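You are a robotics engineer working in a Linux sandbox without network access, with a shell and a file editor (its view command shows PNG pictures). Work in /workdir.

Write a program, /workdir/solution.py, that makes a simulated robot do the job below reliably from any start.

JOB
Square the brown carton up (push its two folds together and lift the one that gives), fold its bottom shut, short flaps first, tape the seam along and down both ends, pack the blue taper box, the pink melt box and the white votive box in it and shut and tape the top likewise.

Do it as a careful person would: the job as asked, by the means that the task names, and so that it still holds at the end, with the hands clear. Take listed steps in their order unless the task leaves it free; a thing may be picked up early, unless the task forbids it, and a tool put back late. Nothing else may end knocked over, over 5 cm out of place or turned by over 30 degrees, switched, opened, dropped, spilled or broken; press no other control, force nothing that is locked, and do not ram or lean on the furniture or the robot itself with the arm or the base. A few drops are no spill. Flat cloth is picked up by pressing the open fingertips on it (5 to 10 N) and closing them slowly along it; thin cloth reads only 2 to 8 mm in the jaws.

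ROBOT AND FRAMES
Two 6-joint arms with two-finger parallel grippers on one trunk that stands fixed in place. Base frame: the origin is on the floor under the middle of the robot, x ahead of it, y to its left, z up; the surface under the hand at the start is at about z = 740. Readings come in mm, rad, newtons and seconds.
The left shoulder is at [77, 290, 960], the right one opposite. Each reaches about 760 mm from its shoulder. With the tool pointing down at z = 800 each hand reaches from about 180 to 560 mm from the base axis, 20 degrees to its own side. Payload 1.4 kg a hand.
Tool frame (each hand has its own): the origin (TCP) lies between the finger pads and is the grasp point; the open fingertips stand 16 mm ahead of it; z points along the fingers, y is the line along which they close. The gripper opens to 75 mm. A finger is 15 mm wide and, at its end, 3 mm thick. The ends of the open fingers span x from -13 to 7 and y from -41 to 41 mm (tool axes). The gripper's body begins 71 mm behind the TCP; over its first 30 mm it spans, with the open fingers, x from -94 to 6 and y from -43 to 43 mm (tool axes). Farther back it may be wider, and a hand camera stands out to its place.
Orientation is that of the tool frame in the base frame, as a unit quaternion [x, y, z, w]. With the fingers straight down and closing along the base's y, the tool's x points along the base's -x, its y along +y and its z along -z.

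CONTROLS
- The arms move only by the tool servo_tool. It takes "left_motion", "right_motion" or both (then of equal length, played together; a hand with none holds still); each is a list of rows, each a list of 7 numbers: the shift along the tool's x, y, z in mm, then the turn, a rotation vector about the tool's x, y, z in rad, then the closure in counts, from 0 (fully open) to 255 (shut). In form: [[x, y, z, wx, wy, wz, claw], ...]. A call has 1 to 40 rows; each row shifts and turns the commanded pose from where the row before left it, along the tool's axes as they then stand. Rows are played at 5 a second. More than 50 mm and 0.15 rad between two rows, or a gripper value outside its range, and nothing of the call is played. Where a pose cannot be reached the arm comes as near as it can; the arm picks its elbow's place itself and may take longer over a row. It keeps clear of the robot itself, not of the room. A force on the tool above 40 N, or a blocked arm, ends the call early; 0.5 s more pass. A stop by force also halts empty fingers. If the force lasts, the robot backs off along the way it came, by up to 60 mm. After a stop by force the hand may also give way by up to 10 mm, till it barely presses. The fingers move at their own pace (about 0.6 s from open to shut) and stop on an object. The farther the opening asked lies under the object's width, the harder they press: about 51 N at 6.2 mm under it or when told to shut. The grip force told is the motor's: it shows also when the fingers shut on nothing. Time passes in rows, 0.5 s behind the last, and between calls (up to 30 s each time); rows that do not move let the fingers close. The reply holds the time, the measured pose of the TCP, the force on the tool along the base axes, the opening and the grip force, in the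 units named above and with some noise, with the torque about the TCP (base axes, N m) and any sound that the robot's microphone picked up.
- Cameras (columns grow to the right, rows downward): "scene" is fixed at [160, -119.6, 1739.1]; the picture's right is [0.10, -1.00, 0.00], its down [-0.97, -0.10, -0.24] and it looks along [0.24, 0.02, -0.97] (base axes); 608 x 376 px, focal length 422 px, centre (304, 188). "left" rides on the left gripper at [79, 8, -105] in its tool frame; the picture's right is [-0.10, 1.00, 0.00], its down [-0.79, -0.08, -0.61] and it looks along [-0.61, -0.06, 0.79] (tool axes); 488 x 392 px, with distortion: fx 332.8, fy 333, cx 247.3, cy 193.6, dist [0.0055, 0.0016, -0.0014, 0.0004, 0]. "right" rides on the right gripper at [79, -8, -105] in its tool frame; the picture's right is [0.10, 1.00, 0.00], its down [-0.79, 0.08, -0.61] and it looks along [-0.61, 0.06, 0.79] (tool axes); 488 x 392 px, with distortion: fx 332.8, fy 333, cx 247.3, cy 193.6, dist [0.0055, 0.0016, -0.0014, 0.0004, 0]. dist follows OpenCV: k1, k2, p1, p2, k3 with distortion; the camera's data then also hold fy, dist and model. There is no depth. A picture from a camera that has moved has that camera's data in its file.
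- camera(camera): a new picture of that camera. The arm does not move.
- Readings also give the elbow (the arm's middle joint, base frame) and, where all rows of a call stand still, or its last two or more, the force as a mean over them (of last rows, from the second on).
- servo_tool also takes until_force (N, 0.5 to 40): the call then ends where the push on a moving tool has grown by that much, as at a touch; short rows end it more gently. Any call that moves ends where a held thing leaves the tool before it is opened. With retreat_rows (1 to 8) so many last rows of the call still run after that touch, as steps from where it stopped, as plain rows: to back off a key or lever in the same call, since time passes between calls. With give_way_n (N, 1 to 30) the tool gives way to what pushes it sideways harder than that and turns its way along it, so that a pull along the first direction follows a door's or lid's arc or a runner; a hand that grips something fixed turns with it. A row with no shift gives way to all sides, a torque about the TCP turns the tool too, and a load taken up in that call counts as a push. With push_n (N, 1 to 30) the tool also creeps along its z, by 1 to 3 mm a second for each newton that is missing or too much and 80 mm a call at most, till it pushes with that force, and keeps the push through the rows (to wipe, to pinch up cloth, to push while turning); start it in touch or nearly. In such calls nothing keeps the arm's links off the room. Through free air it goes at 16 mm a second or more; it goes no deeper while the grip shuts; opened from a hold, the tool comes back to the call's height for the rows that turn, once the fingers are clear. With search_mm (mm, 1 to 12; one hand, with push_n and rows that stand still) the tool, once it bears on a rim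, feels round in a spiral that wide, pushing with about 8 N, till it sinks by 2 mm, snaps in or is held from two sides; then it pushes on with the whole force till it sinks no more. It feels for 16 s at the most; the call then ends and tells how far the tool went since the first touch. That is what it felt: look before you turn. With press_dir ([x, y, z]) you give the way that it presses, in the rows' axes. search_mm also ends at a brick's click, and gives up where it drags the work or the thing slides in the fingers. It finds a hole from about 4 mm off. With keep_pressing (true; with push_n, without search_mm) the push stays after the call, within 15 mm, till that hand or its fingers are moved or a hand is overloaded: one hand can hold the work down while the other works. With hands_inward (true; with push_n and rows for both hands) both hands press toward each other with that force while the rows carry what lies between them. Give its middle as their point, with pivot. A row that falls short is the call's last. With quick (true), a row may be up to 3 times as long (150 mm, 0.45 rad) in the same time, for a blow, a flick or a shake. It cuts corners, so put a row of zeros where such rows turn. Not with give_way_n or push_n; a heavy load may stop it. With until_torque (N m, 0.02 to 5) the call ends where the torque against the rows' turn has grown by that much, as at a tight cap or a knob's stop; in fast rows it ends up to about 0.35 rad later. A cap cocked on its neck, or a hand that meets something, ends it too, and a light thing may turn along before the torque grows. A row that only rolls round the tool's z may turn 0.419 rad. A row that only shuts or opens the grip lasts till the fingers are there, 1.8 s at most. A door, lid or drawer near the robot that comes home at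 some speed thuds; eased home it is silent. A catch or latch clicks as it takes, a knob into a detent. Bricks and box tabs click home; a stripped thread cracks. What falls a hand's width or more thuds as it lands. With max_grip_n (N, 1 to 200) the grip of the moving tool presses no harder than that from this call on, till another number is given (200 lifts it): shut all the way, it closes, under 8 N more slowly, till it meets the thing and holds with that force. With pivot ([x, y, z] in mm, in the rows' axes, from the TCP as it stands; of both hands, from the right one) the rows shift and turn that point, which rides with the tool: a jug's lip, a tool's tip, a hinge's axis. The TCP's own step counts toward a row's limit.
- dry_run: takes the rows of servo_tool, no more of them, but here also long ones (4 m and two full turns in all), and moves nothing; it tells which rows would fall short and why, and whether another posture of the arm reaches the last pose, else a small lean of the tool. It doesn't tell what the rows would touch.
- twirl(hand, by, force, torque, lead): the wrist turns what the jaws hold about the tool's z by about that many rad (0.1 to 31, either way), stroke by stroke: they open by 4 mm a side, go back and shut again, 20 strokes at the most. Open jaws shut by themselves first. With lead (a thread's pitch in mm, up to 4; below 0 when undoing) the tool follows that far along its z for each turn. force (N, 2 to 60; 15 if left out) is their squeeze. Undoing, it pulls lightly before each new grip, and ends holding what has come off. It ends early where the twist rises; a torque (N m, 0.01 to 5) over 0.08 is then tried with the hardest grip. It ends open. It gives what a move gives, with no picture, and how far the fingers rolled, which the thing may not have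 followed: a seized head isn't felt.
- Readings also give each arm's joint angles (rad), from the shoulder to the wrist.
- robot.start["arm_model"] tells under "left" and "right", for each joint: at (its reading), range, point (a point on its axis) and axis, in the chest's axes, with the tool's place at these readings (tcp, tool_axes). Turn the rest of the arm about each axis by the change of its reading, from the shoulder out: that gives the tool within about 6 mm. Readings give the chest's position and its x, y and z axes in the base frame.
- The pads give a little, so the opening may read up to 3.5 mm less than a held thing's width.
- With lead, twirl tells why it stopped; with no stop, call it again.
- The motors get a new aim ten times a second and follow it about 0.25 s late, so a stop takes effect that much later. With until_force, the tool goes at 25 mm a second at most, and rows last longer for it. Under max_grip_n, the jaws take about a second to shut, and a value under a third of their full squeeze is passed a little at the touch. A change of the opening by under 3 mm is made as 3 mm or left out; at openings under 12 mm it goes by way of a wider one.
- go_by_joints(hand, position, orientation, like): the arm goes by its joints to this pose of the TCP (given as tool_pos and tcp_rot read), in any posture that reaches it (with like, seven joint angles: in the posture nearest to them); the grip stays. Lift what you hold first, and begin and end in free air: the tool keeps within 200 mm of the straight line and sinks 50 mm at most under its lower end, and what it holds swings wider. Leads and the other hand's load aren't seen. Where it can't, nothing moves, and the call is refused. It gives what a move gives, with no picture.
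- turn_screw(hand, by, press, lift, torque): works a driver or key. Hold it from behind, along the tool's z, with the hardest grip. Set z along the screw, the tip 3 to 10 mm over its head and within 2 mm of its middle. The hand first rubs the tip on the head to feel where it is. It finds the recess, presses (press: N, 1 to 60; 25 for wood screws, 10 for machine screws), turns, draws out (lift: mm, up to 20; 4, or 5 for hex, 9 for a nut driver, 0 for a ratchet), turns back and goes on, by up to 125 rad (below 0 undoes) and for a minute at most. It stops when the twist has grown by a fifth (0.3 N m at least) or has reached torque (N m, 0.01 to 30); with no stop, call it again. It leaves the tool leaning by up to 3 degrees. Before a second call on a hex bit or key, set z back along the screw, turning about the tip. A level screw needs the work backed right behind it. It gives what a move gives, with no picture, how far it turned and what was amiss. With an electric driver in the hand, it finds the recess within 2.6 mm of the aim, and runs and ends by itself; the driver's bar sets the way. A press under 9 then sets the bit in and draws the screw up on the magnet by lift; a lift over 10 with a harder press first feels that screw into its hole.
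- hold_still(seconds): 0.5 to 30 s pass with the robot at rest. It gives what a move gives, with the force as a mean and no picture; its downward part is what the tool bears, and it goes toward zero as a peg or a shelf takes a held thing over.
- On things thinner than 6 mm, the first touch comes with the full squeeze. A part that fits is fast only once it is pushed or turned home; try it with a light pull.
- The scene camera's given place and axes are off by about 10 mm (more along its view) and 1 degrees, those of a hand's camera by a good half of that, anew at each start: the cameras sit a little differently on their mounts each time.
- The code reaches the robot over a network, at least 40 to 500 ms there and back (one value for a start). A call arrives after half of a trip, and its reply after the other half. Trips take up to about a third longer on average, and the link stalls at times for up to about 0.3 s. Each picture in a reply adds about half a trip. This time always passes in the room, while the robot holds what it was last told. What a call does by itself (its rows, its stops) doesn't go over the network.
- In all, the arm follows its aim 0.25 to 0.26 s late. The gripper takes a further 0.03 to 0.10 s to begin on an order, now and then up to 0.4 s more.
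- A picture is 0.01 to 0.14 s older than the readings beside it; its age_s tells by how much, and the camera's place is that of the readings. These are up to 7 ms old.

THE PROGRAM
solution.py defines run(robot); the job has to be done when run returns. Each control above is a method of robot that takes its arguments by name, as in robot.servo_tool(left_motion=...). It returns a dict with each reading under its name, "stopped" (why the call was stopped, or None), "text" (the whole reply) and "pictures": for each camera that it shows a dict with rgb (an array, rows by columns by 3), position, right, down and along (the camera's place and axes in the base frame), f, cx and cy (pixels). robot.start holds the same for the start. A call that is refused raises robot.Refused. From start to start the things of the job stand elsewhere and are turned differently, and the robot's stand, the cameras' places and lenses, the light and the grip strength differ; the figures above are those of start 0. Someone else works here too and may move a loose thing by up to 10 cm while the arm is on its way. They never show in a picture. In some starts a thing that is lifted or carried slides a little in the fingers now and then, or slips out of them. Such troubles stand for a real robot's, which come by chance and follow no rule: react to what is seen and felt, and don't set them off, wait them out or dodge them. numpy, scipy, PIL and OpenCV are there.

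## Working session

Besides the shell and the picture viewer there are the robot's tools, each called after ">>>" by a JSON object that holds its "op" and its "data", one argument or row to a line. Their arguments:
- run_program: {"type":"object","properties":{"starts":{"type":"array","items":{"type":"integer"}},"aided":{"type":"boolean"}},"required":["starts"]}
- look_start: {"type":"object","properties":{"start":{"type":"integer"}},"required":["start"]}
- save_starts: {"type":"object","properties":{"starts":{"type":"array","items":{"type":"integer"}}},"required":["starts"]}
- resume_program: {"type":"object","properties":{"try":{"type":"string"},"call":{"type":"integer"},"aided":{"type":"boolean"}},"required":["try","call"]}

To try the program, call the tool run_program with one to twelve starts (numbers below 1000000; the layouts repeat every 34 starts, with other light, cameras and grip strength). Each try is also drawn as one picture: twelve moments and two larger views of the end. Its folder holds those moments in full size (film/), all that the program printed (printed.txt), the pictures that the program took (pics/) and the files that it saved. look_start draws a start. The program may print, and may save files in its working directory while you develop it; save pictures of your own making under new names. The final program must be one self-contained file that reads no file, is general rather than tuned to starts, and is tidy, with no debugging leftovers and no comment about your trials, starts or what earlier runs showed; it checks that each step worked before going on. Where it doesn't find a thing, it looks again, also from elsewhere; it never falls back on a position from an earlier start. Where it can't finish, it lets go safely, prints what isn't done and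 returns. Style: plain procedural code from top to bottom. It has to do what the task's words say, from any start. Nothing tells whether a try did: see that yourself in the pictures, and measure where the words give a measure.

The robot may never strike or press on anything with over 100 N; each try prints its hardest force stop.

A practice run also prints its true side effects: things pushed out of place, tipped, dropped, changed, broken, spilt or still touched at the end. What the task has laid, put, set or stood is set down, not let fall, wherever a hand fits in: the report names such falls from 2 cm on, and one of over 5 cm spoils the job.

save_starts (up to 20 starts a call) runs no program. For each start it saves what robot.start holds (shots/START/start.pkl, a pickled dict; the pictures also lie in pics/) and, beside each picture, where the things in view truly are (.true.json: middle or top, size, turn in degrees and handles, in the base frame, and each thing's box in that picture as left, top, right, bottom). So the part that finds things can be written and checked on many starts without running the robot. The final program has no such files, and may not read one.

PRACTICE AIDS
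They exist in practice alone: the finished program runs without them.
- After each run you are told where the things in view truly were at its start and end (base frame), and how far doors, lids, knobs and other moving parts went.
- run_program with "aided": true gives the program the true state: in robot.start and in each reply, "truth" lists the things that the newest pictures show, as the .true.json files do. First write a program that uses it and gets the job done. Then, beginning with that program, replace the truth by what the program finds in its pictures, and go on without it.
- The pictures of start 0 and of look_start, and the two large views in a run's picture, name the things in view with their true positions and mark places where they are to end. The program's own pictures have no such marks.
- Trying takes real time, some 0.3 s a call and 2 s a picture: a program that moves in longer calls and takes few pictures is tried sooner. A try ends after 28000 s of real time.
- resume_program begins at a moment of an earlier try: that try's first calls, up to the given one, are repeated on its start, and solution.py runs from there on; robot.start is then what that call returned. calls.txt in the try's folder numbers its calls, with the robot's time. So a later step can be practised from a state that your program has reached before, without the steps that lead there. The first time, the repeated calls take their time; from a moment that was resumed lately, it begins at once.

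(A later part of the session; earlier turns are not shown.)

```bash
cd /workdir && ls && wc -l src/*.py body*.py
```

```text
body.py
body_full.py
body_main.py
body_turn.py
cam.py
kin.py
lay.py
lib0.py
lib1.py
mk.sh
mock.py
mont.py
off.py
old
pics
pr.sh
runs
shots
show.py
solution.py
src
start0
t10.py
t11.py
t4.py
t5.py
t6.py
t7.py
t8.py
t9.py
tr.py
trf.py
tv.py
view
  435 src/a_motion.py
  474 src/c_steps.py
   90 src/dev.py
   47 src/dev2.py
   19 body.py
   22 body_full.py
   41 body_main.py
    7 body_turn.py
 1135 total
```

```bash
cd /workdir && cat src/a_motion.py
```

```text
"""Squares up a carton, tapes its bottom, packs three boxes into it and tapes its top.

Lengths are in mm, angles in degrees (joint readings in rad) and forces in newtons.
"""
import math

import cv2
import numpy as np
from scipy.optimize import least_squares
from scipy.spatial.transform import Rotation

HANDS = ('left', 'right')
X, Y, Z = np.eye(3)
TABLE = 740.0

LINK = {}   # the robot and its newest readings
ARM = {}    # for each hand: its kinematic model
HAND = {}   # for each hand: what it was last told and what it holds
ROOM = {}   # what has been found in the room


class Trouble(Exception):
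    """A step did not work."""


# ---------------------------------------------------------------- geometry

def vec(*values):
    return np.array(values, float)


def cos(degrees):
    return math.cos(math.radians(degrees))


def sin(degrees):
    return math.sin(math.radians(degrees))


def norm(v):
    return float(np.linalg.norm(v))


def unit(v):
    return np.asarray(v, float) / norm(v)


def level(point):
    """The place on the table under a point."""
    return vec(point[0], point[1], TABLE)


def heading(degrees):
    return vec(cos(degrees), sin(degrees), 0)


def bearing(v):
    return math.degrees(math.atan2(v[1], v[0]))


def wrap(degrees, period=360):
    return (degrees + period / 2) % period - period / 2


def frame(z, x):
    """Axes with the given z, and with x as near the given one as it can be."""
    z = unit(z)
    x = unit(x - z * (x @ z))
    return np.column_stack([x, np.cross(z, x), z])


def matrix(turn):
    return cv2.Rodrigues(np.asarray(turn, float))[0]


def rotvec(R):
    return Rotation.from_matrix(R).as_rotvec()


def about(axis, degrees):
    return matrix(unit(axis) * math.radians(degrees))


def between(a, b, share):
    return a[0] + (b[0] - a[0]) * share, a[1] @ matrix(rotvec(a[1].T @ b[1]) * share)


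def steps(a, b, shift, turn):
    """How many steps of at most this shift and turn (rad) lead from one pose to another."""
    return max(1, math.ceil(max(norm(a[0] - b[0]) / shift, norm(rotvec(a[1].T @ b[1])) / turn) - 1e-6))


# ---------------------------------------------------------------- kinematics

JOINTS = [0, 1, 3, 4, 5, 6]
TIP = vec(-3, 0, 16)                                      # middle of the fingertips, tool frame
FRICTION = np.radians([0.4, 1.0, 1.05, 1.3, 1.0, 0.85])   # how far each joint trails its command
STIFFNESS = vec(80, 80, 80, 10, 10, 10)                   # N m / rad


def load_arms(start):
    chest = vec(*start['chest position'])
    for hand in HANDS:
        model = start['arm_model'][hand]
        ARM[hand] = dict(at=np.array(model['at'])[JOINTS], range=np.array(model['range'])[JOINTS],
                         points=np.array(model['point'])[JOINTS] + chest,
                         axes=np.array([unit(a) for a in np.array(model['axis'])[JOINTS]]),
                         p=vec(*model['tcp']) + chest, R=np.array(model['tool_axes']).T)
        HAND[hand] = dict(trail=np.zeros(6), claw=0, push=None, load=None, held=[])
        adopt(hand)


def forward(hand, q):
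    """Tool position, tool axes, joint points and joint axes at the joint angles q."""
    arm = ARM[hand]
    R, shift, points, axes = np.eye(3), np.zeros(3), [], []
    for point, axis, angle in zip(arm['points'], arm['axes'], q - arm['at']):
        points.append(R @ point + shift)
        axes.append(R @ axis)
        R = R @ matrix(axis * angle)
        shift = points[-1] - R @ point
    return R @ arm['p'] + shift, R @ arm['R'], np.array(points), np.array(axes)


def inverse(hand, p, R, q, rounds=40):
    """Joint angles near q that reach a pose, and by how much they miss it."""
    low, high = ARM[hand]['range'].T
    for _ in range(rounds):
        now, axes_now, points, axes = forward(hand, q)
        miss = np.r_[p - now, 200 * rotvec(R @ axes_now.T)]
        if norm(miss) < 0.1:
            break
        slope = np.vstack([np.cross(axes, now - points).T, 200 * axes.T])
        change = np.linalg.solve(slope.T @ slope + 30 * np.eye(6), slope.T @ miss)
        q = np.clip(q + change * min(1, 0.4 / np.abs(change).max()), low + 0.02, high - 0.02)
    return q, norm(miss)


def shoulder(hand):
    return ARM[hand]['points'][0]


def facing(hand, p, roll=0.0):
    """Joint angles with the arm turned toward a point and the hand pointing down."""
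    turn = math.radians(bearing(p - shoulder(hand))) * ARM[hand]['axes'][0][2]
    return vec(turn, 0.4, 1.4, 1.0, math.pi / 2, roll)


def best_posture(hand, point, R, on, weights, margin):
    """Joint angles, clear of their limits, that bring the tool's point `on` to `point` in axes near R."""
    low, high = ARM[hand]['range'].T
    low, high = low + np.radians(margin + vec(0, 0, 14, 0, 0, 0)), high - math.radians(margin)
    weigh = 40 * np.diag(weights) @ R.T

    def miss(q):
        p, axes = forward(hand, q)[:2]
        return np.r_[p + axes @ on - point, weigh @ rotvec(axes @ R.T)]

    def slope(q):
        p, tool_axes, points, axes = forward(hand, q)
        return np.vstack([np.cross(axes, p + tool_axes @ on - points).T, weigh @ axes.T])

    return least_squares(miss, facing(hand, point), slope, (low, high), xtol=1e-3, ftol=1e-4, max_nfev=60).x


def nearest(hand, point, R, on=TIP, weights=(1, 1, 1), margin=8):
    """The axes nearest to R in which the arm brings the tool's point `on` to `point`."""
    return forward(hand, best_posture(hand, point, R, on, weights, margin))[1]


def posture(hand, p, R):
    """Joint angles that reach a pose, or None."""
    for roll in (0, -1.5, 1.5, None):
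        start = best_posture(hand, p, R, 0 * TIP, (3, 3, 3), 2) if roll is None else facing(hand, p, roll)
        q, miss = inverse(hand, p, R, start, 30)
        if miss < 3:
            return q
    return None


# ---------------------------------------------------------------- motion

def call(control, **arguments):
    reply = getattr(LINK['robot'], control)(**arguments)
    if 'left_tool_pos' in reply:
        LINK['now'] = reply
    return reply


def joints(hand):
    return np.array(LINK['now'][hand + '_joint angles'])[JOINTS]


def pose(hand):
    now = LINK['now']
    return vec(*now[hand + '_tool_pos']), Rotation.from_quat(now[hand + '_tcp_rot']).as_matrix()


def place(hand, on=TIP):
    p, R = pose(hand)
    return p + R @ on


def opening(hand):
    return LINK['now'][hand + '_gripper_width']


def way(point, R, force=None, gap=None, on=TIP):
    """A waypoint: the tool's point `on` lies at `point` and pushes with `force`, the jaws `gap` apart."""
    return (point - R @ on, R, None if gap is None else round(255 * (1 - gap / 75)),
            None if force is None else (force, on))


def command(hand, q, trail, push):
    """The pose to ask for so that the soft joints come to q and the tool pushes as wanted."""
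    p, R, points, axes = forward(hand, q)
    torque = np.zeros(6)
    for burden in (HAND[hand]['load'], push):
        if burden is not None:
            torque += np.cross(axes, p + R @ burden[1] - points) @ burden[0] / 1000
    low, high = ARM[hand]['range'].T
    return forward(hand, np.clip(q + FRICTION * trail + torque / STIFFNESS, low + 0.005, high - 0.005))[:2]


def adopt(hand, normals=(), on=TIP):
    """Lets the next move start from where the hand has got to, so that it makes up what is missing.

    Along the normals of what the point `on` presses against, the aim stays, and so does the force.
    """
    state = HAND[hand]
    p, R = pose(hand)
    for normal in normals:
        p = p + normal * (normal @ (state['goal'][0] + state['goal'][1] @ on - p - R @ on))
    state['q'] = inverse(hand, p, R, joints(hand))[0]
    state['goal'] = p, R
    state['aim'] = command(hand, state['q'], state['trail'], state['push'])


def blend(a, b, share):
    if a is None and b is None:
        return None
    a, b = a or (0 * b[0], b[1]), b or (0 * a[0], a[1])
    return a[0] + (b[0] - a[0]) * share, a[1] + (b[1] - a[1]) * share


def plan(ways, shift, turn, swing):
    """The states that the hands pass through, one for each row."""
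    states = {hand: [dict(HAND[hand])] for hand in ways}
    for index in range(len(next(iter(ways.values())))):
        starts = {hand: states[hand][-1] for hand in ways}
        ends = {hand: (*ways[hand][index], None, None)[:4] for hand in ways}
        count = max(steps(starts[hand]['goal'], ends[hand], shift, turn) for hand in ways)
        if swing:
            arcs = {hand: posture(hand, *ends[hand][:2]) for hand in ways}
            if any(q is None for q in arcs.values()):
                raise Trouble('a pose is out of reach')
            count = max(count, *(int(np.abs(arcs[hand] - starts[hand]['q']).max() / (1.3 * turn)) for hand in ways))
        for share in np.arange(1, count + 1) / count:
            news = {}
            for hand in ways:
                start, last, (_, _, claw, push) = starts[hand], states[hand][-1], ends[hand]
                if swing:
                    goal = forward(hand, start['q'] + (arcs[hand] - start['q']) * share)[:2]
                else:
                    goal = between(start['goal'], ends[hand], share)
                q, miss = inverse(hand, *goal, last['q'])
                if miss > 20:
                    raise Trouble('a pose is out of reach')
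                trail = np.clip(last['trail'] + (q - last['q']) / 0.003, -1, 1)
                push = blend(start['push'], push, share)
                news[hand] = dict(last, goal=goal, q=q, trail=trail, push=push, aim=command(hand, q, trail, push),
                                  claw=start['claw'] if claw is None else claw)
            parts = max(steps(states[hand][-1]['aim'], news[hand]['aim'], 48, 0.145) for hand in ways)
            for hand, new in news.items():
                aim = states[hand][-1]['aim']
                states[hand] += [dict(new, aim=between(aim, new['aim'], (k + 1) / parts)) for k in range(parts)]
    return states


def row(a, b, claw):
    return [*(a[1].T @ (b[0] - a[0])).tolist(), *rotvec(a[1].T @ b[1]).tolist(), claw]


def play(ways, shift=30, turn=0.11, rest=1, swing=False, **options):
    """Plays each hand's waypoints, in straight lines or (swing) by the joints. True if it got through."""
    states = plan(ways, shift, turn, swing)
    for hand in ways:
        states[hand] += states[hand][-1:] * rest
    for first in range(0, len(states[hand]) - 1, 40):
        parts = {hand: states[hand][first:first + 41] for hand in ways}
        rows = {hand + '_motion': [row(a['aim'], b['aim'], b['claw']) for a, b in zip(part, part[1:])]
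                for hand, part in parts.items()}
        reply = call('servo_tool', **rows, **options)
        for hand, part in parts.items():
            HAND[hand] = dict(part[-1])
        if reply['stopped'] or 'out of reach' in reply['text']:
            for hand in ways:
                if 'is now the measured' in reply['text']:
                    HAND[hand].update(trail=np.zeros(6), push=None)
                adopt(hand)
            return False
    return True


def move(ways, tries=0, within=2.0, **options):
    """Like play, but from where the hands are, and with further tries till the readings show the last poses."""
    for _ in range(tries + 1):
        for hand in ways:
            adopt(hand)
        if not play(ways, **options):
            return False
        options['swing'] = False
        ways = {hand: path[-1:] for hand, path in ways.items() if steps(pose(hand), path[-1], within, within / 100) > 1}
        if not ways:
            break
    return True


def grip(hand, gap, force=200):
    """Works the jaws in place and gives their opening."""
    state = HAND[hand]
    state['claw'] = round(255 * (1 - gap / 75))
    call('servo_tool', **{hand + '_motion': [[0] * 6 + [state['claw']]] * 3}, max_grip_n=force)
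    return opening(hand)


def creep(hand, point, R, within=1.0, tries=5):
    """Brings the fingertips onto a point by the readings, in steps smaller than the joints' friction."""
    state = HAND[hand]
    for _ in range(tries):
        if norm(place(hand) - point) < within:
            break
        q = joints(hand)
        change = inverse(hand, point - R @ TIP, R, q)[0] - inverse(hand, *pose(hand), q)[0]
        change[np.abs(change) < np.radians([0.08, 0.08, 0.08, 0.15, 0.15, 0.4])] = 0
        trail = np.where(change == 0, state['trail'], state['trail'] + 0.7 * (np.sign(change) - state['trail']))
        a, b = command(hand, q, state['trail'], None), command(hand, q + 0.9 * change, trail, None)
        path = [a, between(a, b, 0.5), b, b]
        call('servo_tool', **{hand + '_motion': [row(u, v, state['claw']) for u, v in zip(path, path[1:])]})
        moved = (joints(hand) - q) * np.sign(change) > np.maximum(0.25 * np.abs(change), np.radians(0.06))
        state['trail'] = np.where(moved, np.sign(change), np.clip(trail + 0.9 * change / FRICTION, -1, 1))
        adopt(hand)


# ---------------------------------------------------------------- ways through free air

FINGER = [(-3, 0, 8, 10), (-15, 3, -20, 22), (-15, 12, -55, 25), (-50, 12, -60, 25), (-80, 15, -62, 20)]
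PALM = [(-44, 0, -110, 45), (-44, 0, -170, 45), (40, 0, -120, 12), (93, 0, -118, 22)]


def balls(hand, q, gap=None):
    """Middles and radii of balls that fill the hand, what it holds and the forearm."""
    p, R, points, _ = forward(hand, q)
    half = (75 * (1 - HAND[hand]['claw'] / 255) if gap is None else gap) / 2
    fingers = [(x, side * (half + y), z, r) for side in (-1, 1) for x, y, z, r in FINGER]
    tool = np.array(fingers + PALM + HAND[hand]['held'], float)
    forearm = [points[2] + (points[3] - points[2]) * share for share in (0.3, 0.55, 0.8, 1)] + [points[4]]
    return np.vstack([p + tool[:, :3] @ R.T, forearm]), np.r_[tool[:, 3], [45] * 5]


def clearance(hand, q, gap=None):
    """How far the arm stays from the table, the other arm, the robot's shelf and the carton."""
    middles, radii = balls(hand, q, gap)
    other = HANDS[hand == 'left']
    others, sizes = balls(other, HAND[other]['q'])
    room = np.minimum(middles[:, 2] - TABLE, (np.linalg.norm(middles[:, None] - others, axis=2) - sizes).min(axis=1))
    for middle, along, half, top in [(vec(60, 0, 0), X, (100, 500), 870), *ROOM.get('blocks', [])]:
        offset = middles - middle
        out = np.column_stack([np.abs(offset @ along) - half[0], np.abs(offset @ np.cross(Z, along)) - half[1],
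                               middles[:, 2] - top])
        room = np.minimum(room, np.linalg.norm(np.maximum(out, 0), axis=1) + np.minimum(out.max(axis=1), 0))
    return (room - radii).min()


def raised(hand, q, rise):
    """Joint angles that hold the tool higher up, turned as little as may be."""
    p, R = forward(hand, q)[:2]
    up, miss = inverse(hand, p + Z * rise, R, q, 15)
    if miss < 1 and up[2] > min(q[2], 0.6) - 0.01 and abs(up[3]) < max(1.42, abs(q[3]) + 0.01):
        return up
    up = q.copy()
    for _ in range(12):
        now, _, points, axes = forward(hand, up)
        slope = np.cross(axes, now - points).T[:, :3]
        up[:3] += 0.7 * np.linalg.solve(slope.T @ slope + 100 * np.eye(3), slope.T @ (p + Z * rise - now))
        up[2] = max(up[2], min(q[2], 0.6))
    low, high = ARM[hand]['range'].T
    return np.clip(up, low + 0.05, high - 0.05)


def route(hand, end):
    """Waypoints that lead up, over and down to a pose."""
    first, last = joints(hand), posture(hand, *end[:2])
    if last is None:
        raise Trouble('a pose is out of reach')
    rises = range(0, 281, 40)
    ups, downs = ({rise: raised(hand, q, rise) for rise in rises} for q in (first, last))
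    spare = [clearance(hand, q) - 3 for q in (first, last)]
    low = [forward(hand, q)[0][2] - 3 for q in (first, last)]
    best = None
    for up, down in sorted(((a, b) for a in rises for b in rises), key=sum):
        worst = 0
        for share in np.linspace(0, 1, 17):
            q = ups[up] + (downs[down] - ups[up]) * share
            need = min(25, spare[0] + 100 * share + up, spare[1] + 100 * (1 - share) + down)
            height = min(TABLE + 130, low[0] + 900 * share + up, low[1] + 900 * (1 - share) + down)
            worst = min(worst, clearance(hand, q) - need, forward(hand, q)[0][2] - height)
            if best is not None and worst <= best[0]:
                break
        if best is None or worst > best[0]:
            best = worst, [forward(hand, q)[:2] for q, rise in ((ups[up], up), (downs[down], down)) if rise]
        if worst >= 0:
            break
    return best[1] + [end]


def travel(hand, end, tries=0):
    """Goes through free air to a waypoint."""
    if move({hand: route(hand, end)}, tries, swing=True):
        return
    if not (park(hand) and move({hand: route(hand, end)}, tries, swing=True)):
        raise Trouble('the %s arm was held up on its way' % hand)


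def park(*hands):
    """Turns the arms aside, out of the scene camera's view of the table."""
    ways = {}
    for hand in hands or HANDS:
        out = heading(70 if hand == 'left' else -70)
        end = level(shoulder(hand)) + out * 290 + Z * 300, frame(out * sin(20) - Z * cos(20), -out)
        if norm(pose(hand)[0] - end[0]) > 40:
            ways[hand] = route(hand, end)
    count = max(map(len, ways.values()), default=0)
    return not ways or move({hand: path + path[-1:] * (count - len(path)) for hand, path in ways.items()},
                            shift=45, turn=0.13, rest=0, swing=True)
```

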